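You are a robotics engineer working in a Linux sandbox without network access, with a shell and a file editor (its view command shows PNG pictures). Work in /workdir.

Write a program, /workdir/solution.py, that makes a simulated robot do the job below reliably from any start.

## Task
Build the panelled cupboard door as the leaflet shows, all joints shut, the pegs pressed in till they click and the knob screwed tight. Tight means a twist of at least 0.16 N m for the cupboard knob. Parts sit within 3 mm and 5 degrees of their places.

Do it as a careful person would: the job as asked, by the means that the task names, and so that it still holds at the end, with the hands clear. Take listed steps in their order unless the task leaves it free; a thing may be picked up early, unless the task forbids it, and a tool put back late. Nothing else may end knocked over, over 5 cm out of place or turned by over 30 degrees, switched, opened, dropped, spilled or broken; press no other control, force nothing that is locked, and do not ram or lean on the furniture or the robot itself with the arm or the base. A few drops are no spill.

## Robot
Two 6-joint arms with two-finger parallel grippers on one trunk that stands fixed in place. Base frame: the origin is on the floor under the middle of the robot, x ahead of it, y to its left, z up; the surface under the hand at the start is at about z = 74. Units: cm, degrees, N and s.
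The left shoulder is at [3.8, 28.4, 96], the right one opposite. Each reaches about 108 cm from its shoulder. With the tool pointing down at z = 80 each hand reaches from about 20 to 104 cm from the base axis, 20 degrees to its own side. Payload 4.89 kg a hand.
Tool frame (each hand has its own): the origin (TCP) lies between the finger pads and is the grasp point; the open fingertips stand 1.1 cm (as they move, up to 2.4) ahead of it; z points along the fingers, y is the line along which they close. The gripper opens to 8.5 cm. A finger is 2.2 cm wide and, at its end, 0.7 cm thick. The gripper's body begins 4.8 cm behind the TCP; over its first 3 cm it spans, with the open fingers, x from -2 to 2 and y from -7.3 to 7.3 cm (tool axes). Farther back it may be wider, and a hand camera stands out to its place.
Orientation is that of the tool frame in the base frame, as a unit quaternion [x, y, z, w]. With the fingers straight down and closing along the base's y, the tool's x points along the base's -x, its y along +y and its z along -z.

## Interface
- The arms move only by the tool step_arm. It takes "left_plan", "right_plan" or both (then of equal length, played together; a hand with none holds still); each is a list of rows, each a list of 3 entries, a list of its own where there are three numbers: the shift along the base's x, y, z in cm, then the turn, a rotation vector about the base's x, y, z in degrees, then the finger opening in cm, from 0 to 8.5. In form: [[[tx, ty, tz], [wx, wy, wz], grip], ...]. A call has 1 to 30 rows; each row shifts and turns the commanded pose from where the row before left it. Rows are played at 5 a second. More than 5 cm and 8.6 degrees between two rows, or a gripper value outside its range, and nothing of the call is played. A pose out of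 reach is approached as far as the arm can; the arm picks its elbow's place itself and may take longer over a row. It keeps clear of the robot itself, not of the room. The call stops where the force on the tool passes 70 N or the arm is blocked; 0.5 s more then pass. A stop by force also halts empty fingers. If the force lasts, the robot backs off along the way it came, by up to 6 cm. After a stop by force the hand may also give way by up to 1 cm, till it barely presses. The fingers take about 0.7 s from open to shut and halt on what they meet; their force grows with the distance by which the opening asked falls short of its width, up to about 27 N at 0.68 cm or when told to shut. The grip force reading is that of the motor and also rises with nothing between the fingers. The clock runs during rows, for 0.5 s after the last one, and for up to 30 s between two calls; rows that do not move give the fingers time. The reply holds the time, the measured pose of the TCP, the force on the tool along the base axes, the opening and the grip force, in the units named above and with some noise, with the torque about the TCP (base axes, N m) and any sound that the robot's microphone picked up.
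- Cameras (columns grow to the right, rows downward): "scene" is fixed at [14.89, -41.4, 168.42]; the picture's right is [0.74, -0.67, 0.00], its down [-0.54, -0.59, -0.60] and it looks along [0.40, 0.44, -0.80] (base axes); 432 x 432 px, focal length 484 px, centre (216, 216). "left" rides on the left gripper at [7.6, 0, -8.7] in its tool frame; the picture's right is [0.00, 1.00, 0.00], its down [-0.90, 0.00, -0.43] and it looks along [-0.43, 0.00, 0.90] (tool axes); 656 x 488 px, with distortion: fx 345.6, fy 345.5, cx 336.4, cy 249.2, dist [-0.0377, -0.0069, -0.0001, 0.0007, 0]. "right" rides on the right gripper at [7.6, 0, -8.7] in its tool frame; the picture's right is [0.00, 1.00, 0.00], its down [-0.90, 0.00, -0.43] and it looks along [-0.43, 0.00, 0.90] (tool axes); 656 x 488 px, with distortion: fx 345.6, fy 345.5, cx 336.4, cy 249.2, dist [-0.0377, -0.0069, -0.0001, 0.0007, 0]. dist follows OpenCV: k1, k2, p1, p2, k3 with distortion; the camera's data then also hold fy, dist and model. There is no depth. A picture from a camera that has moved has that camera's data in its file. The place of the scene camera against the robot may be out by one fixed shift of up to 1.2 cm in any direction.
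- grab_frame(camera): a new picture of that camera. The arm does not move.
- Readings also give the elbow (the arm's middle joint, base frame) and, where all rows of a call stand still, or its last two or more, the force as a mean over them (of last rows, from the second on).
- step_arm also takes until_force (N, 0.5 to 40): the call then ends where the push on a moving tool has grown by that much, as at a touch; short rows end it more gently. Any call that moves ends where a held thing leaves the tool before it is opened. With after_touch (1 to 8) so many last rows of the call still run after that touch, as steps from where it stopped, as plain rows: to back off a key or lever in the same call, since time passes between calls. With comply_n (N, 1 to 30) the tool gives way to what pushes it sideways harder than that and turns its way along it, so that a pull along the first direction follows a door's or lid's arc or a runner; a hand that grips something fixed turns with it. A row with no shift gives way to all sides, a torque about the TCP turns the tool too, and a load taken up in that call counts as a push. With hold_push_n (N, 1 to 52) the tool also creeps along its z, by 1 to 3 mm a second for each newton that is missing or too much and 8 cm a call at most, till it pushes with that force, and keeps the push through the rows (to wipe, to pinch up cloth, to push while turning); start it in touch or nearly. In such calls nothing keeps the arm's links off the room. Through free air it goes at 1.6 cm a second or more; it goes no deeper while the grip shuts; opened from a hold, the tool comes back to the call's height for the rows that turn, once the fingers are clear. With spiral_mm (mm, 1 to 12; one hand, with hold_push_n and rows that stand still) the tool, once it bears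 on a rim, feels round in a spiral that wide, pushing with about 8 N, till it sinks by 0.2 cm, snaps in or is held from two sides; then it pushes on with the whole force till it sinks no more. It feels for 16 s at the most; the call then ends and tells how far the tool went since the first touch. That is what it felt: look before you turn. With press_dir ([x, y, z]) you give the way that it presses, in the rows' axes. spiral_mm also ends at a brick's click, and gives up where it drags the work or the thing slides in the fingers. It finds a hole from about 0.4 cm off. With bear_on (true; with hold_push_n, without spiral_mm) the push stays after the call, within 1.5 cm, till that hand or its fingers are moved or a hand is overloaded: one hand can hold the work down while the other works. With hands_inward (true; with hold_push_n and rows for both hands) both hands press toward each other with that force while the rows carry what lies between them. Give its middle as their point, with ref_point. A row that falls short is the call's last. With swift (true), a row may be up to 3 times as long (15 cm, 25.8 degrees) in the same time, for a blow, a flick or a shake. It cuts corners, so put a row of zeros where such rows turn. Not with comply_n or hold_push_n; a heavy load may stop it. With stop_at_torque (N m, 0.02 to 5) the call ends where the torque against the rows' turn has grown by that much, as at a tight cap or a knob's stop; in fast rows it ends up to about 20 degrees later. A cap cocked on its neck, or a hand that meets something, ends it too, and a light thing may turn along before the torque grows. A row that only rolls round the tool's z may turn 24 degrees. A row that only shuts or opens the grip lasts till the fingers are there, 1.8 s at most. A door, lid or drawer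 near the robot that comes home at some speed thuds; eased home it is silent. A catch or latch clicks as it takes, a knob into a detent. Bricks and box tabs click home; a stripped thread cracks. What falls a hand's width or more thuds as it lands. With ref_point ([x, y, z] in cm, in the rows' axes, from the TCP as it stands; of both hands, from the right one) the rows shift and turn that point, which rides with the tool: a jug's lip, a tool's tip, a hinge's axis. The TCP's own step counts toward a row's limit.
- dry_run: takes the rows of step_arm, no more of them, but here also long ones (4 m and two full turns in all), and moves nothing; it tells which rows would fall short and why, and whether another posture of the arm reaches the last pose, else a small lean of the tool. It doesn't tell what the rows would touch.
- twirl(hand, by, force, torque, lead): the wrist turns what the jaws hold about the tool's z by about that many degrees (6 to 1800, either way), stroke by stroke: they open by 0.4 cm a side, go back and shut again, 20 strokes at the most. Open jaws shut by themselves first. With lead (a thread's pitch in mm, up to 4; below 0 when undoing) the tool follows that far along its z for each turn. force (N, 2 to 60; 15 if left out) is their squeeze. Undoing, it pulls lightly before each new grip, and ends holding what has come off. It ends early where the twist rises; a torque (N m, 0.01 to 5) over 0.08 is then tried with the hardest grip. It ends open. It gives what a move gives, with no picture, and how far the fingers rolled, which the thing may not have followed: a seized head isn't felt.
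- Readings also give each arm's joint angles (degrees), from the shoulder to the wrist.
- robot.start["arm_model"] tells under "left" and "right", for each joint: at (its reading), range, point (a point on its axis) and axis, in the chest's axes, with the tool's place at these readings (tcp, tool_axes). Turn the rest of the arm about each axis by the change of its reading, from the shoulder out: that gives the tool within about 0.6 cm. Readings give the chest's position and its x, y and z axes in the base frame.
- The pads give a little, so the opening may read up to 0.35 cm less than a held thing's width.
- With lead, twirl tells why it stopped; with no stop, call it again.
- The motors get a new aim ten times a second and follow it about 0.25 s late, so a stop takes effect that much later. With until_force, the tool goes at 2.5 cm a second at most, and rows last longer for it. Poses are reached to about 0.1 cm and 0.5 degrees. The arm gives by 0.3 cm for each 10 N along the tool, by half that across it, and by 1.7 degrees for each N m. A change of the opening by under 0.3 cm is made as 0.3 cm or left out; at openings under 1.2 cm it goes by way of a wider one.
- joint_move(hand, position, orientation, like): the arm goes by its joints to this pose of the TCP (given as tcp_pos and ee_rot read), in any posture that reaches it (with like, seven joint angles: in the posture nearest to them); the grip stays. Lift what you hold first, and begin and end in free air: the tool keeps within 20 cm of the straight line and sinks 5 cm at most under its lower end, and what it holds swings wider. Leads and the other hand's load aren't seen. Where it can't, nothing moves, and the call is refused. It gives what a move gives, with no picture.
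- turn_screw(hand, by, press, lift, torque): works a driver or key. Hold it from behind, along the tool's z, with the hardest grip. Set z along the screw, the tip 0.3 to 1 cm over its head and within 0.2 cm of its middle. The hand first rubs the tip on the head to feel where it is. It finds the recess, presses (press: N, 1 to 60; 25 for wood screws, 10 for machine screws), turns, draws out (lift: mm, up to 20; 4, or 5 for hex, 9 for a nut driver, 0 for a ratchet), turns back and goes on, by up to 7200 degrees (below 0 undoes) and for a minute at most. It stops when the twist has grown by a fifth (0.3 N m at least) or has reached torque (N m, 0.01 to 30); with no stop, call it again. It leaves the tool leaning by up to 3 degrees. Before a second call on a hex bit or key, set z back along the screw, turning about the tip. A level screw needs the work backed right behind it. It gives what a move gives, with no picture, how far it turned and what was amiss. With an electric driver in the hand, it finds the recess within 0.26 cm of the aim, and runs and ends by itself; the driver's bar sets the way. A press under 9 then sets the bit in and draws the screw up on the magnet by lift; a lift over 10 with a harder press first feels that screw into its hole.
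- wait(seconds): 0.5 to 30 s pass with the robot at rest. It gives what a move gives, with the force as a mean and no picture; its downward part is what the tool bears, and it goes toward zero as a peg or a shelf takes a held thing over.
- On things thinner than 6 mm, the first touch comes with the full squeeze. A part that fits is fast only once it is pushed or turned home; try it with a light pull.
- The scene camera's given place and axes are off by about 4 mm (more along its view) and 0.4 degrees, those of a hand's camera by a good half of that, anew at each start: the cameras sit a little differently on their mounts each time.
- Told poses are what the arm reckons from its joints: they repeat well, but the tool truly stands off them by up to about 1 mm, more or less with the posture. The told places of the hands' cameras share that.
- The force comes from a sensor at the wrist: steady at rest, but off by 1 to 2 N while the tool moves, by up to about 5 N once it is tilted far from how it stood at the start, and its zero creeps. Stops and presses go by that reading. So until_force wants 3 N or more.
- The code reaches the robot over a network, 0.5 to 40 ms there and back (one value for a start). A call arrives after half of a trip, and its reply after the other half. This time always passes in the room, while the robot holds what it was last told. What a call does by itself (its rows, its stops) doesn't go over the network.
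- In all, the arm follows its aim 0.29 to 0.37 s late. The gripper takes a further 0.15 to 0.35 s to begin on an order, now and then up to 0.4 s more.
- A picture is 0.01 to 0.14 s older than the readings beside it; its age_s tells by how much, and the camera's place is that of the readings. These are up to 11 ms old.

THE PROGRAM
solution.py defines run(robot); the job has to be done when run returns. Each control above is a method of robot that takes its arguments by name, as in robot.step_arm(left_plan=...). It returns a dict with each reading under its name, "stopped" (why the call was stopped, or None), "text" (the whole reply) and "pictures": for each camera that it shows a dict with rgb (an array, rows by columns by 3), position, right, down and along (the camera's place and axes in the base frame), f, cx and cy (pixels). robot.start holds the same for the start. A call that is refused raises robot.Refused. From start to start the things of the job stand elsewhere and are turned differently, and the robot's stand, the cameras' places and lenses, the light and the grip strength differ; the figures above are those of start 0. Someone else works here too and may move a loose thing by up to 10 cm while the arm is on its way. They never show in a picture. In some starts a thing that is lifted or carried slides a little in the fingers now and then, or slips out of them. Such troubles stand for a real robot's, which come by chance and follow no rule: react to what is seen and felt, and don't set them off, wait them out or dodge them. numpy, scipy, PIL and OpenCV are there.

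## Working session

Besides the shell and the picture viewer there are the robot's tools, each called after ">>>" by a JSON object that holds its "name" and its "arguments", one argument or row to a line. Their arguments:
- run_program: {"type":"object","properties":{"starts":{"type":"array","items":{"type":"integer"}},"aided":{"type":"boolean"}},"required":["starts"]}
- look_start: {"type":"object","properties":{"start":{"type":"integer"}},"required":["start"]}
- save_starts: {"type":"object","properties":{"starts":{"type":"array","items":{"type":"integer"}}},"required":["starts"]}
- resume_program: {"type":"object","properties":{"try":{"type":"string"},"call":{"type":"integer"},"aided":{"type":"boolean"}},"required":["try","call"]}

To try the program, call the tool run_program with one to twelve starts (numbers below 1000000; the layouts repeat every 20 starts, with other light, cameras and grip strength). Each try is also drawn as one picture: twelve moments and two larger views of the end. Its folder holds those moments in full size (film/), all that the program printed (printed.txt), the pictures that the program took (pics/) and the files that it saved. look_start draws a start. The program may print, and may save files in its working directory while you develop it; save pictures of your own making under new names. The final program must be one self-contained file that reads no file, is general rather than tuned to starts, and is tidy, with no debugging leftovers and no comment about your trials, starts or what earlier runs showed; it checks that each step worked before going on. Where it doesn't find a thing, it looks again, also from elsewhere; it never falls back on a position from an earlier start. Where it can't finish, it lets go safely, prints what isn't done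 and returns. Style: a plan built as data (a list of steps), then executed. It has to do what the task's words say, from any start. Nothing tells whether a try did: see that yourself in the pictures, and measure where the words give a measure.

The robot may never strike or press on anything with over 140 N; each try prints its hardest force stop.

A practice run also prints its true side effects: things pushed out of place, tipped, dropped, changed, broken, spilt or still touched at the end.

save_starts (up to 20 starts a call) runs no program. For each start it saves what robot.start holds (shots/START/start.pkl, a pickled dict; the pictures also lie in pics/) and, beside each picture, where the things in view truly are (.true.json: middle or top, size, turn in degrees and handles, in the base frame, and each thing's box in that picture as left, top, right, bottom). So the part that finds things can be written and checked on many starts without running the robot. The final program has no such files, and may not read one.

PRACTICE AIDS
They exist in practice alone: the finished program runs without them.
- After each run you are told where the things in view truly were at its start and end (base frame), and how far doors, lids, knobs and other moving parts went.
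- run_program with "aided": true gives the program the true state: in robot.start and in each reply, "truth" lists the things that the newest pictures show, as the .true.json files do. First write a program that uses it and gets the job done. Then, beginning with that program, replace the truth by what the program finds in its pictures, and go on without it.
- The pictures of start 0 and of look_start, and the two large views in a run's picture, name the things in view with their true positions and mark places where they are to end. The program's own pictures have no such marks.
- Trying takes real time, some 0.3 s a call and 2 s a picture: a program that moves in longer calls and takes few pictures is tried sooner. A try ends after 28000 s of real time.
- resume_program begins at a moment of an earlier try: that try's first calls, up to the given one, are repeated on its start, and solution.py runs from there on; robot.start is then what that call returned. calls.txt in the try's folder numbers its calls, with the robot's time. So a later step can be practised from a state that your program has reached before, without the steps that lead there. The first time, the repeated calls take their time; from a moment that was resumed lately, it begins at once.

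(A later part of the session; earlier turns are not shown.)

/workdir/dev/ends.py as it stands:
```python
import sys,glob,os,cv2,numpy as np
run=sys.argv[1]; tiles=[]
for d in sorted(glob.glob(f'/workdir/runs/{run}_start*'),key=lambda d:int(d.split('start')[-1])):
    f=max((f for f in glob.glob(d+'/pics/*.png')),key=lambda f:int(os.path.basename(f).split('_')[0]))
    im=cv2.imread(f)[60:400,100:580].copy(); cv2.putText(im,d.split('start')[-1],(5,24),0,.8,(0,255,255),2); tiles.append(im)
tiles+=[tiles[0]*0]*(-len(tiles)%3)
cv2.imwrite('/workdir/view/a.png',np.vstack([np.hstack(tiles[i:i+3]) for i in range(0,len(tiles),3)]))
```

View /workdir/view/a.png

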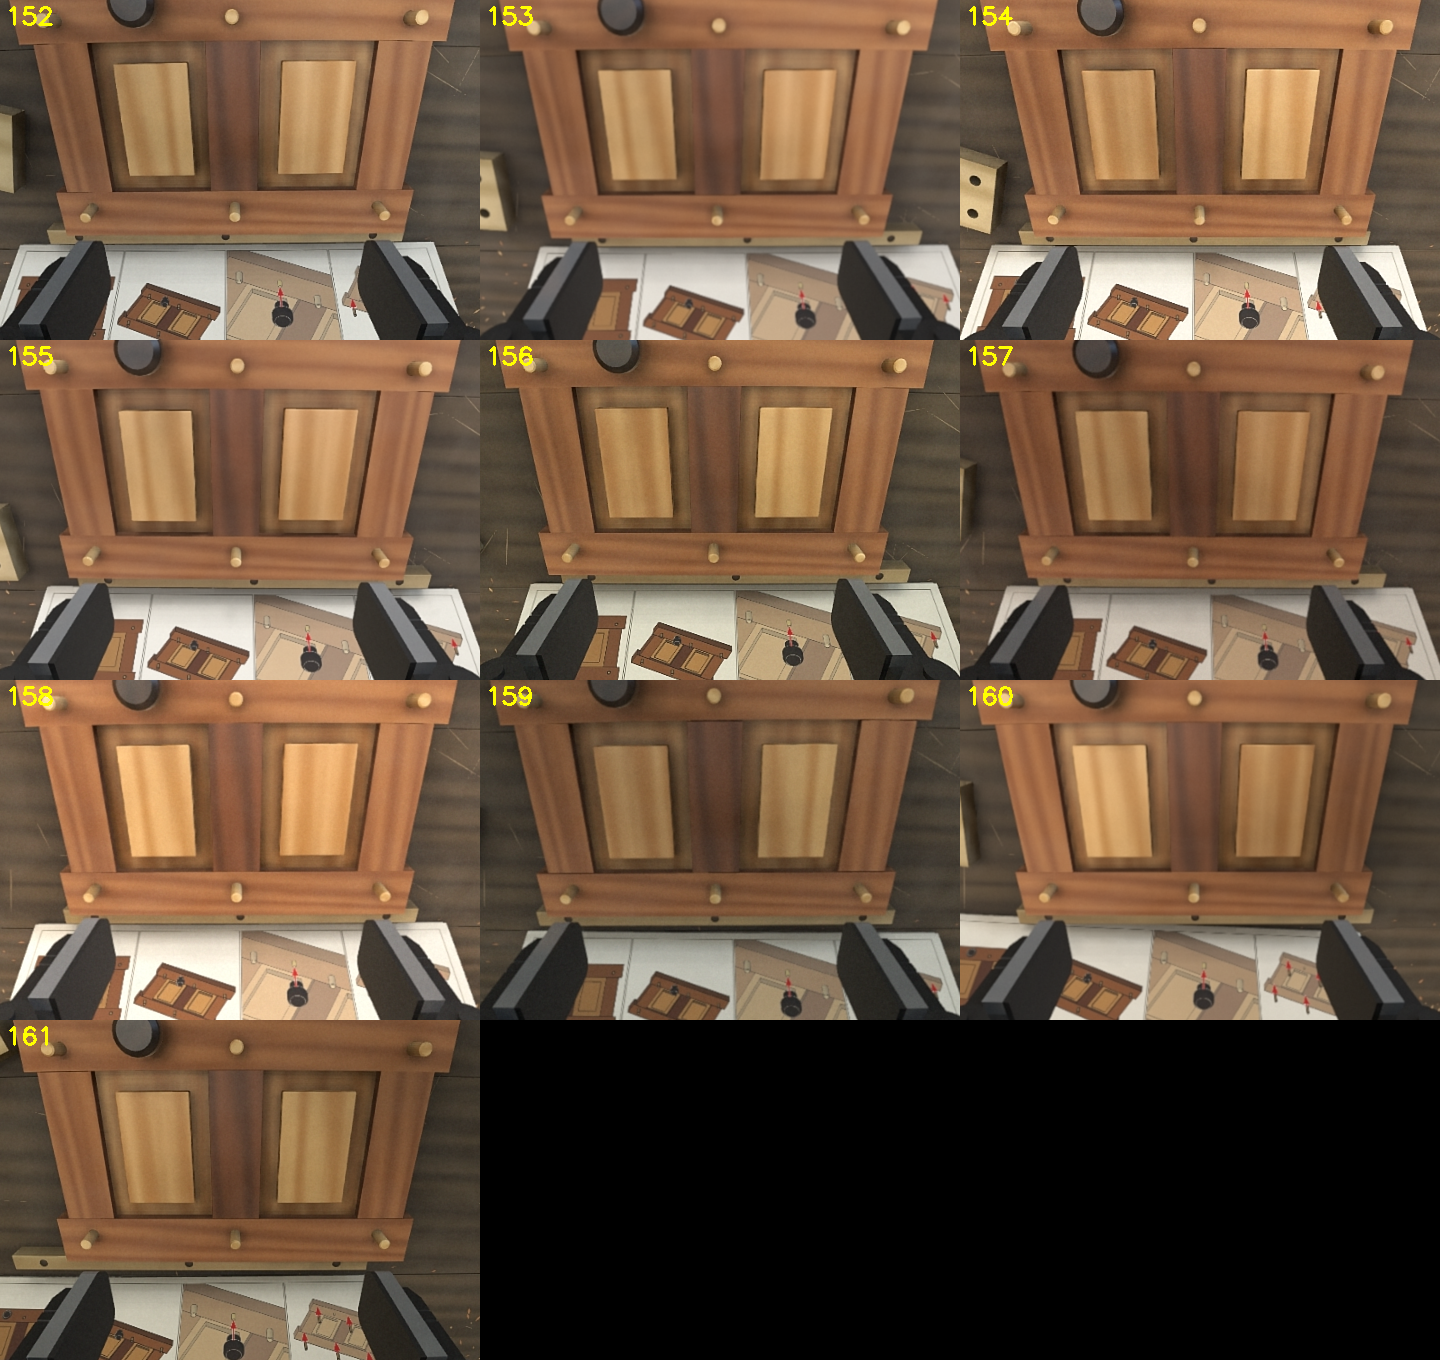

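>>> {"name": "run_program", "arguments": {
  "starts": [162,163,164,165,166,167,168,169,170,171]
}}

```text
start 162: the program ran to its end; ended at 1085 s after 497 calls; force stops 0; side effects: none; picture: runs/065_start162/film.png
truly, at the start (base frame, cm): hinge stile middle [68.0, -0.1, 75.3], turned -91.0 degrees; knob stile middle [57.0, -43.2, 75.9], turned -178.0 degrees; end rail middle [53.5, 2.8, 75.3], turned 144.0 degrees; dark middle rail middle [46.0, 22.5, 75.3], turned 33.0 degrees; end rail middle [48.7, 43.5, 75.3], turned -104.0 degrees; raised panel middle [80.0, 38.8, 75.3], turned -68.0 degrees; raised panel middle [49.2, -24.0, 75.3], turned -81.0 degrees; joint peg middle [69.0, -22.3, 76.9], turned -113.0 degrees; joint peg middle [67.5, -25.6, 76.9], turned -113.0 degrees; joint peg middle [66.1, -28.9, 76.9], turned -113.0 degrees; joint peg middle [72.3, -23.7, 76.9], turned -113.0 degrees; joint peg middle [70.8, -27.1, 76.9], turned -113.0 degrees; joint peg middle [69.4, -30.4, 76.9], turned -113.0 degrees; cupboard knob middle [46.2, -9.6, 75.6], turned 9.0 degrees; joint peg block middle [69.2, -26.3, 75.0], turned -113.0 degrees; door leaflet middle [84.6, 3.1, 87.3], turned -90.0 degrees
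truly, at the end (base frame, cm): hinge stile middle [69.5, -0.2, 75.3], turned -90.0 degrees; knob stile middle [53.1, -0.1, 75.9], turned 90.0 degrees; end rail middle [61.3, 12.4, 75.3], turned 90.0 degrees; dark middle rail middle [61.3, -0.1, 75.3], turned 90.0 degrees; end rail middle [61.3, -12.6, 75.3], turned -90.0 degrees; raised panel middle [61.4, -6.4, 75.3], turned -90.0 degrees; raised panel middle [61.3, 6.0, 75.3], turned -90.0 degrees; joint peg middle [68.8, 12.3, 76.5], turned -60.0 degrees; joint peg middle [68.8, -12.7, 76.5], turned -75.0 degrees; joint peg middle [53.8, 12.4, 76.5], turned -105.0 degrees; joint peg middle [53.8, -12.6, 76.5], turned -90.0 degrees; cupboard knob middle [52.9, -6.3, 78.3], turned 9.0 degrees; joint peg block middle [69.2, -26.3, 75.0], turned -113.0 degrees
left rail: stopped in row 4 (right hand): the held thing left the tool; the commanded pose is now the measured one
The door is built.

start 163: the program ran to its end; ended at 1334 s after 663 calls; force stops 0; side effects: none; picture: runs/065_start163/film.png
truly, at the start (base frame, cm): hinge stile middle [77.5, 1.3, 75.3], turned -91.0 degrees; knob stile middle [72.1, -40.8, 75.9], turned 178.0 degrees; end rail middle [57.6, 21.6, 75.3], turned -117.0 degrees; dark middle rail middle [64.7, 36.8, 75.3], turned -100.0 degrees; end rail middle [63.5, 3.8, 75.3], turned 139.0 degrees; raised panel middle [74.4, 23.8, 75.3], turned 90.0 degrees; raised panel middle [64.3, -16.4, 75.3], turned -175.0 degrees; joint peg middle [76.2, -25.2, 76.9], turned -88.0 degrees; joint peg middle [76.3, -28.8, 76.9], turned -88.0 degrees; joint peg middle [76.5, -32.4, 76.9], turned -88.0 degrees; joint peg middle [79.8, -25.0, 76.9], turned -88.0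 degrees; joint peg middle [79.9, -28.6, 76.9], turned -88.0 degrees; joint peg middle [80.1, -32.2, 76.9], turned -88.0 degrees; cupboard knob middle [50.8, -26.6, 75.6], turned -130.0 degrees; joint peg block middle [78.1, -28.7, 75.0], turned -88.0 degrees; door leaflet middle [93.9, -3.0, 87.3], turned -90.0 degrees
truly, at the end (base frame, cm): hinge stile middle [79.5, 0.3, 75.3], turned -90.0 degrees; knob stile middle [63.1, 0.3, 75.9], turned 90.0 degrees; end rail middle [71.3, -12.2, 75.3], turned -90.0 degrees; dark middle rail middle [71.3, 0.3, 75.3], turned -90.0 degrees; end rail middle [71.3, 12.8, 75.3], turned 90.0 degrees; raised panel middle [71.3, 6.4, 75.3], turned 90.0 degrees; raised panel middle [71.4, -5.9, 75.3], turned 90.0 degrees; joint peg middle [78.8, 0.3, 76.5], turned -133.0 degrees; joint peg middle [63.8, 12.8, 76.5], turned 0.0 degrees; joint peg middle [63.8, 0.3, 76.5], turned -60.0 degrees; joint peg middle [78.8, 12.8, 76.5], turned -60.0 degrees; joint peg middle [78.8, -12.2, 76.5], turned -74.0 degrees; joint peg middle [63.8, -12.2, 76.5], turned -75.0 degrees
middle peg of the hinge stile: the peg does not go into the hole
The door is built.

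start 164: the program ran to its end; ended at 1037 s after 491 calls; force stops 0; side effects: none; picture: runs/065_start164/film.png
truly, at the start (base frame, cm): hinge stile middle [77.8, 9.7, 75.3], turned -91.0 degrees; knob stile middle [71.5, -27.9, 75.9], turned 10.0 degrees; end rail middle [62.5, 15.1, 75.3], turned 71.0 degrees; dark middle rail middle [70.4, 30.6, 75.3], turned 4.0 degrees; end rail middle [59.8, 53.5, 75.3], turned -122.0 degrees; raised panel middle [82.0, 47.5, 75.3], turned -97.0 degrees; raised panel middle [64.4, -1.9, 75.3], turned 78.0 degrees; joint peg middle [68.6, -12.4, 76.9], turned -86.0 degrees; joint peg middle [68.9, -16.0, 76.9], turned -86.0 degrees; joint peg middle [69.2, -19.5, 76.9], turned -86.0 degrees; joint peg middle [72.2, -12.1, 76.9], turned -86.0 degrees; joint peg middle [72.5, -15.7, 76.9], turned -86.0 degrees; joint peg middle [72.7, -19.3, 76.9], turned -86.0 degrees; cupboard knob middle [53.6, -17.3, 75.6], turned 33.0 degrees; joint peg block middle [70.7, -15.8, 75.0], turned -86.0 degrees; door leaflet middle [94.5, 12.3, 87.3], turned -89.0 degrees
truly, at the end (base frame, cm): hinge stile middle [79.5, 9.9, 75.3], turned -90.0 degrees; knob stile middle [63.1, 9.8, 75.9], turned 90.0 degrees; end rail middle [71.3, 22.3, 75.3], turned 90.0 degrees; dark middle rail middle [71.3, 9.8, 75.3], turned 90.0 degrees; end rail middle [71.3, -2.7, 75.3], turned -90.0 degrees; raised panel middle [71.4, 3.5, 75.3], turned -90.0 degrees; raised panel middle [71.4, 16.0, 75.3], turned 90.0 degrees; joint peg middle [78.8, 9.9, 76.5], turned -48.0 degrees; joint peg middle [63.8, 22.3, 76.5], turned -105.0 degrees; joint peg middle [63.8, 9.8, 76.5], turned -60.0 degrees; joint peg middle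 [78.8, 22.4, 76.5], turned -45.0 degrees; joint peg middle [78.8, -2.6, 76.5], turned -75.0 degrees; joint peg middle [63.8, -2.7, 76.5], turned -61.0 degrees; cupboard knob middle [62.9, 3.6, 78.3], turned 56.0 degrees
left rail: the fingers met something on their way down to the end rail
The door is built.

start 165: the program ran to its end; ended at 1056 s after 508 calls; force stops 0; side effects: none; picture: runs/065_start165/film.png
truly, at the start (base frame, cm): hinge stile middle [69.4, -3.0, 75.3], turned -90.0 degrees; knob stile middle [62.3, -44.6, 75.9], turned -174.0 degrees; end rail middle [50.8, 10.2, 75.3], turned 52.0 degrees; dark middle rail middle [55.9, 30.0, 75.3], turned -89.0 degrees; end rail middle [49.7, 38.8, 75.3], turned 74.0 degrees; raised panel middle [54.9, -8.6, 75.3], turned 57.0 degrees; raised panel middle [47.0, -27.6, 75.3], turned 166.0 degrees; joint peg middle [57.3, -29.4, 76.9], turned -55.0 degrees; joint peg middle [59.4, -32.3, 76.9], turned -55.0 degrees; joint peg middle [61.4, -35.3, 76.9], turned -55.0 degrees; joint peg middle [60.3, -27.3, 76.9], turned -55.0 degrees; joint peg middle [62.4, -30.3, 76.9], turned -55.0 degrees; joint peg middle [64.4, -33.2, 76.9], turned -55.0 degrees; cupboard knob middle [75.6, -28.5, 75.6], turned -130.0 degrees; joint peg block middle [60.9, -31.3, 75.0], turned -55.0 degrees; door leaflet middle [83.9, -3.0, 87.3], turned -90.0 degrees
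truly, at the end (base frame, cm): hinge stile middle [69.5, -3.2, 75.3], turned -90.0 degrees; knob stile middle [53.0, -3.2, 75.9], turned 90.0 degrees; end rail middle [61.2, 9.3, 75.3], turned 90.0 degrees; dark middle rail middle [61.2, -3.1, 75.3], turned -90.0 degrees; end rail middle [61.2, -15.6, 75.3], turned -90.0 degrees; raised panel middle [61.3, -9.5, 75.3], turned 90.0 degrees; raised panel middle [61.3, 3.2, 75.3], turned 90.0 degrees; joint peg middle [68.7, -15.7, 76.5], turned -16.0 degrees; joint peg middle [53.6, 9.3, 76.5], turned 0.0 degrees; joint peg middle [53.7, -15.7, 76.5], turned -30.0 degrees; cupboard knob middle [52.8, -9.4, 78.3], turned -163.0 degrees; joint peg block middle [60.9, -31.1, 75.0], turned -55.0 degrees
right rail: the fingers shut to 0.0 cm, which is not the end rail
middle rail: stopped in row 4 (left hand): the held thing left the tool; the commanded pose is now the measured one
The door is built.

start 166: the program ran to its end; ended at 1050 s after 477 calls; force stops 0; side effects: none; picture: runs/065_start166/film.png
truly, at the start (base frame, cm): hinge stile middle [78.4, 8.8, 75.3], turned -92.0 degrees; knob stile middle [70.0, -26.2, 75.9], turned -176.0 degrees; end rail middle [63.0, 24.7, 75.3], turned 171.0 degrees; dark middle rail middle [54.0, 28.8, 75.3], turned -176.0 degrees; end rail middle [58.5, 53.5, 75.3], turned -62.0 degrees; raised panel middle [83.8, 45.9, 75.3], turned 49.0 degrees; raised panel middle [56.7, -1.2, 75.3], turned 149.0 degrees; joint peg middle [73.4, -11.2, 76.9], turned -92.0 degrees; joint peg middle [73.3, -14.8, 76.9], turned -92.0 degrees; joint peg middle [73.2, -18.4, 76.9], turned -92.0 degrees; joint peg middle [77.0, -11.3, 76.9], turned -92.0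 degrees; joint peg middle [76.9, -14.9, 76.9], turned -92.0 degrees; joint peg middle [76.8, -18.5, 76.9], turned -92.0 degrees; cupboard knob middle [64.5, 12.5, 75.6], turned -179.0 degrees; joint peg block middle [75.1, -14.9, 75.0], turned -92.0 degrees
truly, at the end (base frame, cm): hinge stile middle [79.5, 9.5, 75.3], turned -90.0 degrees; knob stile middle [63.1, 9.5, 75.9], turned 90.0 degrees; end rail middle [71.3, 22.0, 75.3], turned 90.0 degrees; dark middle rail middle [71.3, 9.5, 75.3], turned -90.0 degrees; end rail middle [71.3, -2.9, 75.3], turned -90.0 degrees; raised panel middle [71.3, 3.2, 75.3], turned 90.0 degrees; raised panel middle [71.4, 15.7, 75.3], turned 91.0 degrees; joint peg middle [78.8, 9.5, 76.5], turned -45.0 degrees; joint peg middle [63.8, 22.0, 76.5], turned -104.0 degrees; joint peg middle [63.8, 9.5, 76.5], turned -75.0 degrees; joint peg middle [78.8, 22.0, 76.5], turned -91.0 degrees; joint peg middle [78.8, -3.0, 76.5], turned -75.0 degrees; joint peg middle [63.8, -3.0, 76.5], turned -73.0 degrees; cupboard knob middle [62.9, 3.3, 78.3], turned 169.0 degrees
left rail: stopped in row 4 (left hand): the held thing left the tool; the commanded pose is now the measured one
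The door is built.

start 167: the program ran to its end; ended at 1168 s after 534 calls; force stops 0; side effects: none; picture: runs/065_start167/film.png
truly, at the start (base frame, cm): hinge stile middle [82.1, 4.9, 75.3], turned -91.0 degrees; knob stile middle [71.3, -42.8, 75.9], turned -176.0 degrees; end rail middle [73.9, 36.5, 75.3], turned -83.0 degrees; dark middle rail middle [65.9, 26.6, 75.3], turned 68.0 degrees; end rail middle [67.3, 9.1, 75.3], turned 51.0 degrees; raised panel middle [93.9, 40.4, 75.3], turned 175.0 degrees; raised panel middle [66.0, -27.9, 75.3], turned -15.0 degrees; joint peg middle [79.3, -16.3, 76.9], turned -84.0 degrees; joint peg middle [79.7, -19.9, 76.9], turned -84.0 degrees; joint peg middle [80.1, -23.5, 76.9], turned -84.0 degrees; joint peg middle [82.9, -15.9, 76.9], turned -84.0 degrees; joint peg middle [83.3, -19.5, 76.9], turned -84.0 degrees; joint peg middle [83.6, -23.1, 76.9], turned -84.0 degrees; cupboard knob middle [71.2, -2.4, 75.6], turned 166.0 degrees; joint peg block middle [81.5, -19.7, 75.0], turned -84.0 degrees
truly, at the end (base frame, cm): hinge stile middle [84.5, 4.4, 75.3], turned -90.0 degrees; knob stile middle [68.1, 4.5, 75.9], turned 90.0 degrees; end rail middle [76.3, -8.0, 75.3], turned -90.0 degrees; dark middle rail middle [76.3, 4.5, 75.3], turned 90.0 degrees; end rail middle [76.3, 17.0, 75.3], turned 90.0 degrees; raised panel middle [76.4, -1.7, 75.3], turned 90.0 degrees; raised panel middle [76.4, 10.7, 75.3], turned -90.0 degrees; joint peg middle [83.8, 4.4, 76.5], turned -117.0 degrees; joint peg middle [68.8, 17.0, 76.5], turned -118.0 degrees; joint peg middle [68.8, 4.5, 76.5], turned -60.0 degrees; joint peg middle [83.8, 16.9, 76.5], turned -165.0 degrees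; joint peg middle [83.8, -8.1, 76.5], turned -74.0 degrees; joint peg middle [68.8, -8.0, 76.5], turned -75.0 degrees; cupboard knob middle [67.9, -1.8, 78.3], turned -95.0 degrees
knob set: stopped in row 5 (right hand): the held thing left the tool; the commanded pose is now the measured one
The door is built.

start 168: the program ran to its end; ended at 1113 s after 517 calls; force stops 0; side effects: none; picture: runs/065_start168/film.png
truly, at the start (base frame, cm): hinge stile middle [58.6, 3.3, 75.3], turned -178.0 degrees; knob stile middle [59.6, -42.1, 75.9], turned 175.0 degrees; end rail middle [55.0, 17.6, 75.3], turned -143.0 degrees; dark middle rail middle [55.1, 30.7, 75.3], turned 85.0 degrees; end rail middle [58.8, 45.9, 75.3], turned 116.0 degrees; raised panel middle [82.2, 35.0, 75.3], turned -45.0 degrees; raised panel middle [54.0, -28.6, 75.3], turned 88.0 degrees; joint peg middle [71.9, -22.4, 76.9], turned -115.0 degrees; joint peg middle [70.4, -25.7, 76.9], turned -115.0 degrees; joint peg middle [68.9, -29.0, 76.9], turned -115.0 degrees; joint peg middle [75.2, -23.9, 76.9], turned -115.0 degrees; joint peg middle [73.7, -27.2, 76.9], turned -115.0 degrees; joint peg middle [72.2, -30.5, 76.9], turned -115.0 degrees; cupboard knob middle [49.8, -11.0, 75.6], turned -148.0 degrees; joint peg block middle [72.0, -26.4, 75.0], turned -115.0 degrees; door leaflet middle [88.9, 2.0, 87.3], turned -90.0 degrees
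truly, at the end (base frame, cm): hinge stile middle [74.5, 1.9, 75.3], turned -90.0 degrees; knob stile middle [58.1, 1.8, 75.9], turned 90.0 degrees; end rail middle [66.3, 14.3, 75.3], turned 90.0 degrees; dark middle rail middle [66.3, 1.9, 75.3], turned 90.0 degrees; end rail middle [66.3, -10.7, 75.3], turned -90.0 degrees; raised panel middle [66.4, -4.3, 75.3], turned -90.0 degrees; raised panel middle [66.3, 8.2, 75.3], turned 90.0 degrees; joint peg middle [73.8, 14.4, 76.5], turned -60.0 degrees; joint peg middle [73.8, -10.6, 76.5], turned -75.0 degrees; joint peg middle [58.8, 1.8, 76.5], turned -92.0 degrees; joint peg middle [73.8, 1.9, 76.5], turned -120.0 degrees; joint peg middle [58.8, 14.3, 76.5], turned -120.0 degrees; joint peg middle [58.8, -10.7, 76.5], turned -105.0 degrees; cupboard knob middle [57.9, -4.4, 78.3], turned -133.0 degrees; joint peg block middle [72.0, -26.4, 75.0], turned -115.0 degrees
left rail: the end rail is not seen where it lay
The door is built.

start 169: the program ran to its end; ended at 991 s after 465 calls; force stops 0; side effects: none; picture: runs/065_start169/film.png
truly, at the start (base frame, cm): hinge stile middle [83.9, 6.4, 75.3], turned -90.0 degrees; knob stile middle [82.5, -35.0, 75.9], turned -166.0 degrees; end rail middle [64.8, 16.0, 75.3], turned 95.0 degrees; dark middle rail middle [67.4, 26.9, 75.3], turned 101.0 degrees; end rail middle [64.1, 36.5, 75.3], turned -92.0 degrees; raised panel middle [83.2, 40.5, 75.3], turned -56.0 degrees; raised panel middle [63.0, -7.1, 75.3], turned 74.0 degrees; joint peg middle [75.3, -13.3, 76.9], turned -91.0 degrees; joint peg middle [75.2, -16.9, 76.9], turned -91.0 degrees; joint peg middle [75.2, -20.5, 76.9], turned -91.0 degrees; joint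 peg middle [78.9, -13.4, 76.9], turned -91.0 degrees; joint peg middle [78.8, -17.0, 76.9], turned -91.0 degrees; joint peg middle [78.8, -20.6, 76.9], turned -91.0 degrees; cupboard knob middle [74.4, -4.3, 75.6], turned 1.0 degrees; joint peg block middle [77.0, -17.0, 75.0], turned -91.0 degrees
truly, at the end (base frame, cm): hinge stile middle [84.5, 7.4, 75.3], turned -90.0 degrees; knob stile middle [68.1, 7.4, 75.9], turned 90.0 degrees; end rail middle [76.3, 19.9, 75.3], turned 90.0 degrees; dark middle rail middle [76.3, 7.4, 75.3], turned 90.0 degrees; end rail middle [76.3, -5.1, 75.3], turned -90.0 degrees; raised panel middle [76.4, 1.0, 75.3], turned -90.0 degrees; raised panel middle [76.3, 13.6, 75.3], turned 90.0 degrees; joint peg middle [83.8, 7.4, 76.5], turned -46.0 degrees; joint peg middle [83.8, 19.9, 76.5], turned -59.0 degrees; joint peg middle [83.8, -5.1, 76.5], turned -75.0 degrees; joint peg middle [68.8, -5.1, 76.5], turned -75.0 degrees
The door is built.

start 170: the program ran to its end; ended at 1048 s after 520 calls; force stops 0; side effects: none; picture: runs/065_start170/film.png
truly, at the start (base frame, cm): hinge stile middle [61.1, 10.3, 75.3], turned 176.0 degrees; knob stile middle [67.1, -36.4, 75.9], turned -176.0 degrees; end rail middle [55.9, 20.5, 75.3], turned 89.0 degrees; dark middle rail middle [59.4, 47.2, 75.3], turned 92.0 degrees; end rail middle [62.2, 35.6, 75.3], turned -126.0 degrees; raised panel middle [84.8, 32.6, 75.3], turned 43.0 degrees; raised panel middle [67.1, -3.8, 75.3], turned -17.0 degrees; joint peg middle [64.3, -21.7, 76.9], turned -100.0 degrees; joint peg middle [63.7, -25.2, 76.9], turned -100.0 degrees; joint peg middle [63.1, -28.8, 76.9], turned -100.0 degrees;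 joint peg middle [67.9, -22.3, 76.9], turned -100.0 degrees; joint peg middle [67.2, -25.9, 76.9], turned -100.0 degrees; joint peg middle [66.6, -29.4, 76.9], turned -100.0 degrees; cupboard knob middle [53.2, -22.9, 75.6], turned -11.0 degrees; joint peg block middle [65.5, -25.6, 75.0], turned -100.0 degrees; door leaflet middle [89.0, 0.6, 87.3], turned -93.0 degrees
truly, at the end (base frame, cm): hinge stile middle [74.5, 2.4, 75.3], turned -90.0 degrees; knob stile middle [58.1, 2.5, 75.9], turned 90.0 degrees; end rail middle [66.3, 15.0, 75.3], turned 90.0 degrees; dark middle rail middle [66.3, 2.5, 75.3], turned 90.0 degrees; end rail middle [66.3, -10.0, 75.3], turned -90.0 degrees; raised panel middle [66.4, -3.7, 75.3], turned 90.0 degrees; raised panel middle [66.2, 8.6, 75.3], turned 90.0 degrees; joint peg middle [73.8, 2.4, 76.5], turned -119.0 degrees; joint peg middle [58.8, 15.0, 76.5], turned -120.0 degrees; joint peg middle [73.8, 14.9, 76.5], turned -60.0 degrees; joint peg middle [73.8, -10.1, 76.5], turned -76.0 degrees; joint peg middle [58.8, -10.0, 76.5], turned -90.0 degrees; cupboard knob middle [57.9, -3.7, 78.3], turned 19.0 degrees; joint peg block middle [65.5, -25.5, 75.0], turned -100.0 degrees
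The door is built.

start 171: the program ran to its end; ended at 994 s after 455 calls; force stops 0; side effects: none; picture: runs/065_start171/film.png
truly, at the start (base frame, cm): hinge stile middle [73.3, -8.2, 75.3], turned -94.0 degrees; knob stile middle [61.1, -47.3, 75.9], turned 176.0 degrees; end rail middle [52.6, 18.0, 75.3], turned 101.0 degrees; dark middle rail middle [51.9, 31.2, 75.3], turned -70.0 degrees; end rail middle [51.9, 4.4, 75.3], turned 56.0 degrees; raised panel middle [74.0, 24.6, 75.3], turned 49.0 degrees; raised panel middle [53.2, -36.3, 75.3], turned -86.0 degrees; joint peg middle [66.1, -32.5, 76.9], turned -84.0 degrees; joint peg middle [66.5, -36.1, 76.9], turned -84.0 degrees; joint peg middle [66.8, -39.7, 76.9], turned -84.0 degrees; joint peg middle [69.7, -32.2, 76.9], turned -84.0 degrees; joint peg middle [70.0, -35.7, 76.9], turned -84.0 degrees; joint peg middle [70.4, -39.3, 76.9], turned -84.0 degrees; cupboard knob middle [65.5, -10.3, 75.6], turned 18.0 degrees; joint peg block middle [68.2, -35.9, 75.0], turned -84.0 degrees
truly, at the end (base frame, cm): hinge stile middle [74.5, -8.4, 75.3], turned -90.0 degrees; knob stile middle [58.1, -8.3, 75.9], turned 90.0 degrees; end rail middle [66.3, -20.8, 75.3], turned -90.0 degrees; dark middle rail middle [66.3, -8.3, 75.3], turned -90.0 degrees; end rail middle [66.3, 4.2, 75.3], turned 90.0 degrees; raised panel middle [66.3, -14.6, 75.3], turned 90.0 degrees; raised panel middle [66.3, -2.1, 75.3], turned -90.0 degrees; joint peg middle [73.8, -8.4, 76.5], turned -15.0 degrees; joint peg middle [58.8, 4.2, 76.5], turned -1.0 degrees; joint peg middle [58.8, -8.3, 76.5], turned -60.0 degrees; joint peg middle [73.8, 4.1, 76.5], turned -60.0 degrees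; joint peg middle [73.8, -20.9, 76.5], turned -58.0 degrees; joint peg middle [58.8, -20.8, 76.5], turned -60.0 degrees; cupboard knob middle [57.9, -14.5, 78.3], turned 17.0 degrees; joint peg block middle [68.2, -35.9, 75.0], turned -84.0 degrees
left panel: stopped in row 4 (right hand): the held thing left the tool; the commanded pose is now the measured one
The door is built.
```

```bash
cd /workdir; python3 dev/ends.py 065; cd dev; timeout 500 python3 t_exact.py 065; cd ..; for d in runs/064_start* runs/065_start*; do echo $d $(grep -c -i twirl $d/calls.txt); done; ls runs/065_start163; tail -5 runs/065_start163/calls.txt; grep -i twirl runs/065_start163/calls.txt | cut -c1-300
```

```text
065_start162  hinge y  -0.22 yaw -0.16 | len 31.25 31.19 | ks x -0.12 y +0.12 (by rails +0.01) | rails +0.14 -0.02 | panels (-0.08,-0.03) (-0.05,-0.00) worst 0.09
065_start163  hinge y   0.20 yaw +0.04 | len 31.23 31.17 | ks x -0.12 y -0.01 (by rails +0.01) | rails +0.08 -0.05 | panels (-0.11,-0.09) (-0.02,+0.01) worst 0.14
065_start164  hinge y   9.93 yaw +0.10 | len 31.13 31.14 | ks x -0.06 y -0.05 (by rails -0.00) | rails -0.01 -0.05 | panels (-0.01,-0.10) (-0.01,-0.14) worst 0.14
065_start165  hinge y  -3.13 yaw -0.15 | len 31.28 31.23 | ks x -0.23 y -0.01 (by rails -0.02) | rails +0.10 -0.08 | panels (-0.06,+0.12) (+0.02,-0.08) worst 0.13
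065_start166  hinge y   9.55 yaw -0.26 | len 31.13 31.10 | ks x -0.07 y -0.01 (by rails -0.02) | rails +0.03 -0.01 | panels (-0.01,-0.07) (-0.04,-0.09) worst 0.09
065_start167  hinge y   4.37 yaw +0.14 | len 31.09 31.06 | ks x -0.06 y +0.09 (by rails +0.00) | rails +0.07 +0.04 | panels (+0.05,+0.03) (+0.01,+0.07) worst 0.07
065_start168  hinge y   1.77 yaw -0.10 | len 31.16 31.12 | ks x -0.08 y -0.05 (by rails -0.02) | rails +0.03 -0.05 | panels (-0.09,+0.08) (-0.00,+0.03) worst 0.12
065_start169  hinge y   7.45 yaw +0.24 | len 31.29 31.21 | ks x -0.12 y -0.07 (by rails -0.01) | rails +0.05 -0.11 | panels (-0.12,-0.00) (+0.02,-0.20) worst 0.20
065_start170  hinge y   2.52 yaw +0.19 | len 31.07 31.04 | ks x -0.06 y +0.07 (by rails -0.01) | rails +0.02 +0.04 | panels (-0.14,-0.13) (+0.05,+0.13) worst 0.19
065_start171  hinge y  -8.27 yaw -0.01 | len 31.15 31.13 | ks x -0.06 y +0.09 (by rails -0.02) | rails +0.08 +0.00 | panels (-0.06,+0.03) (-0.08,-0.01) worst 0.08
runs/064_start152 6
runs/064_start153 6
runs/064_start154 6
runs/064_start155 6
runs/064_start156 6
runs/064_start157 6
runs/064_start158 6
runs/064_start159 6
runs/064_start160 6
runs/064_start161 6
runs/065_start162 6
runs/065_start163 6
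runs/065_start164 6
runs/065_start165 6
runs/065_start166 6
runs/065_start167 6
runs/065_start168 6
runs/065_start169 6
runs/065_start170 6
runs/065_start171 6
calls.txt
film
film.png
pics
printed.txt
solution.py
659 1326.9 s step_arm
660 1328.8 s step_arm
661 1328.8 s grab_frame
662 1330.1 s step_arm
663 1334.1 s step_arm
621 1112.9 s twirl
623 1143.1 s twirl
625 1173.6 s twirl
627 1204.5 s twirl
629 1236.3 s twirl
631 1273.4 s twirl
```

View /workdir/view/a.png

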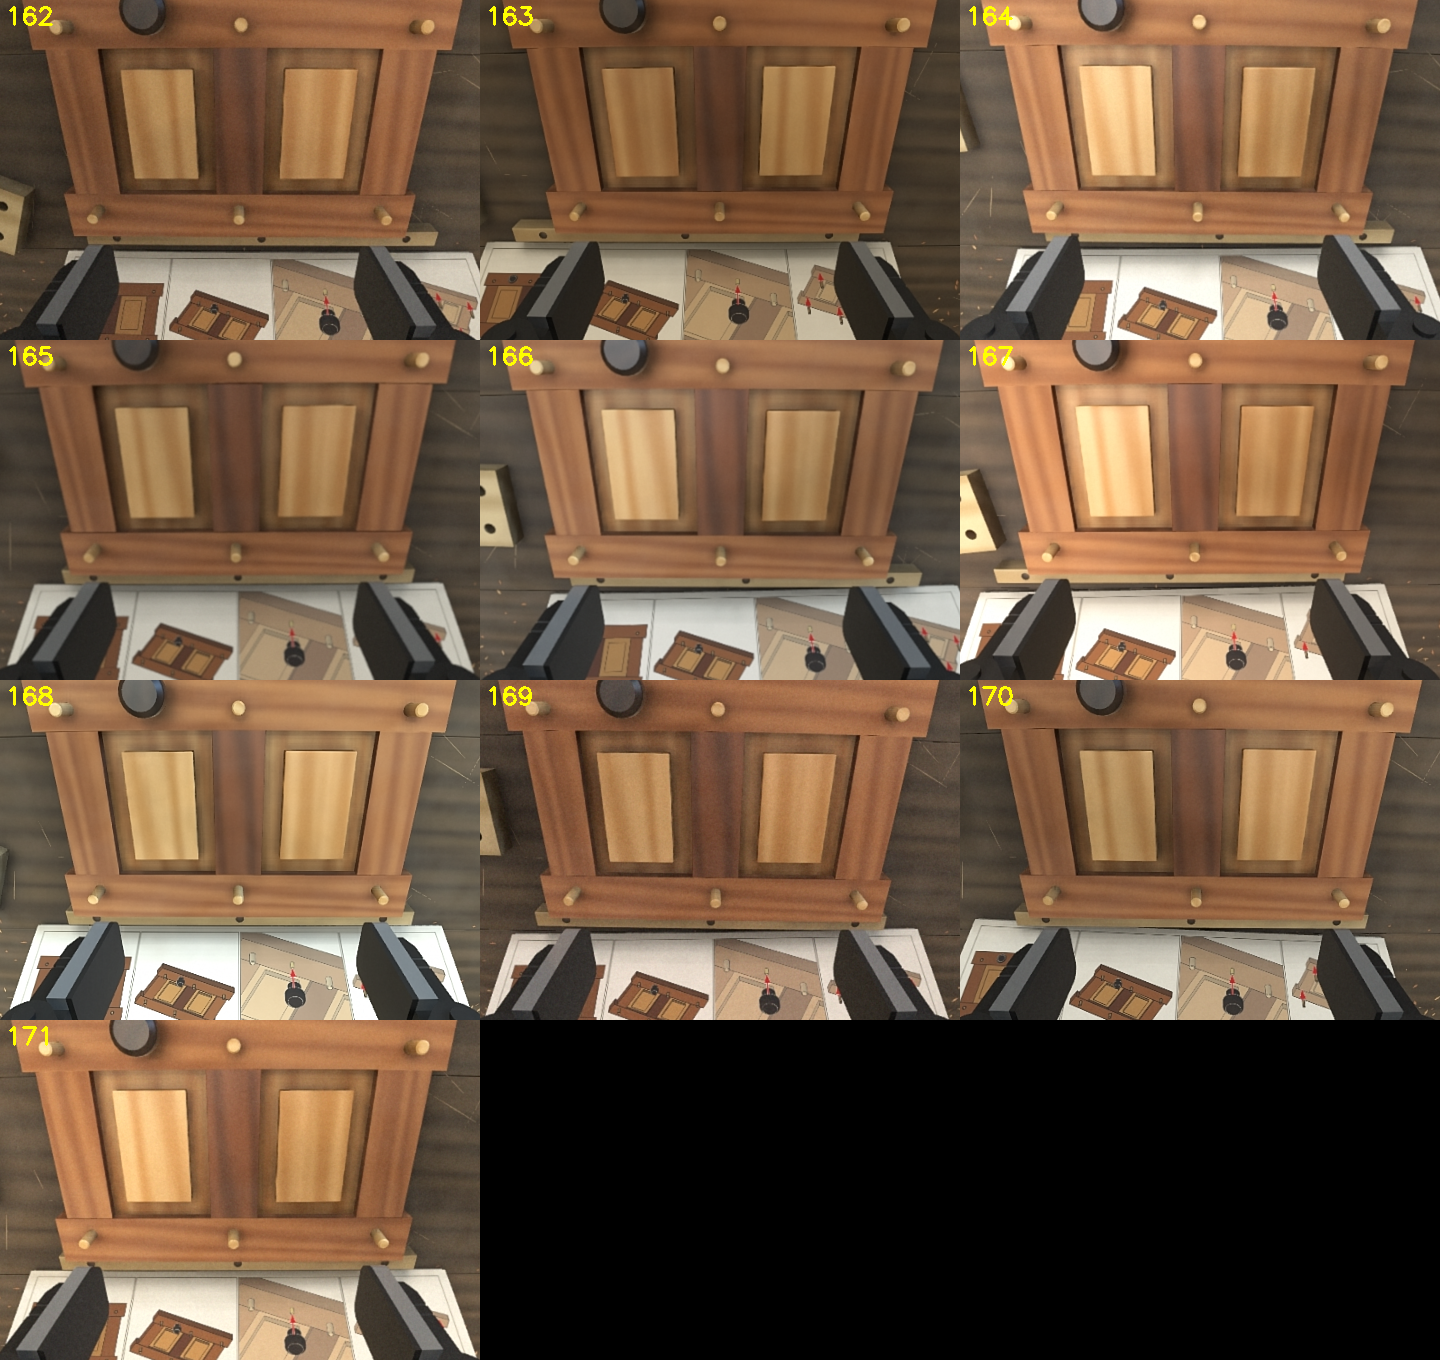

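View /workdir/runs/065_start163/film.png

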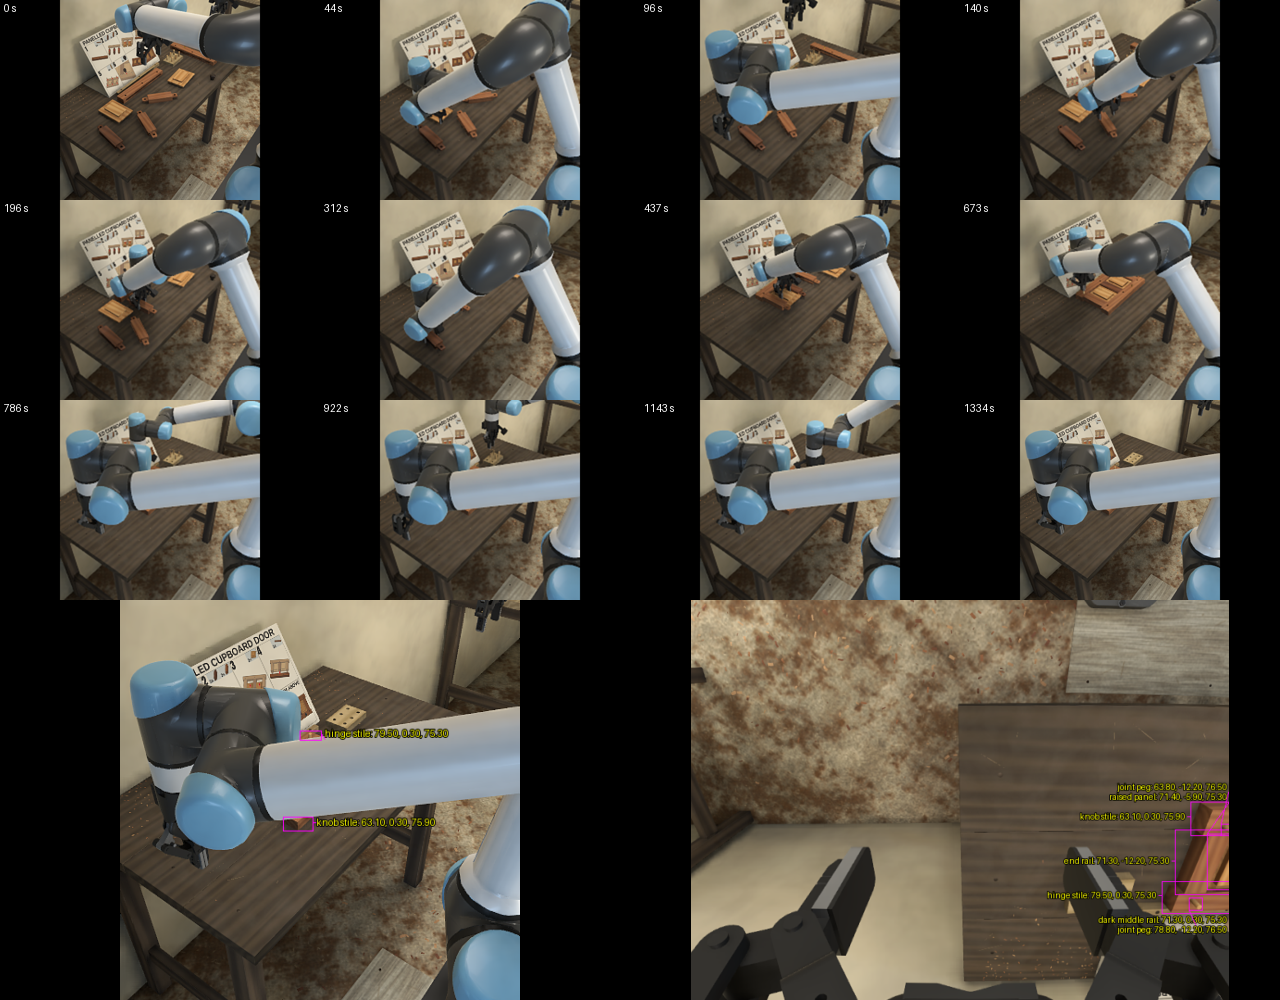

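```bash
cd /workdir; md5sum solution.py runs/06[45]_start*/solution.py | cut -c1-32 | sort | uniq -c; cat runs/06[45]_start*/printed.txt | sed -E 's/^[a-z ]+: //; s/stopped in row [0-9]+ \((left|right) hand\): //' | sort | uniq -c | sort -rn; echo; grep -l "left the tool" runs/06[45]_start*/printed.txt | wc -l; grep -h "left the tool" runs/06[45]_start*/printed.txt | cut -d: -f1 | sort | uniq -c
```

```text
     21 4f8579832c3c12139cd7932bf48d524a
     20 The door is built.
     14 the held thing left the tool; the commanded pose is now the measured one
      4 the fingers met something on their way down to the end rail
      2 the peg does not go into the hole
      2 the panel is not seen where it lay
      1 the knob stile stops 2.5 cm short of its place
      1 the fingers shut to 0.0 cm, which is not the end rail
      1 the end rail is not seen where it lay

9
      1 knob set
      2 left panel
      4 left rail
      1 middle peg of the knob stile
      2 middle rail
      1 right panel
      1 right peg of the hinge stile
      2 right rail
```

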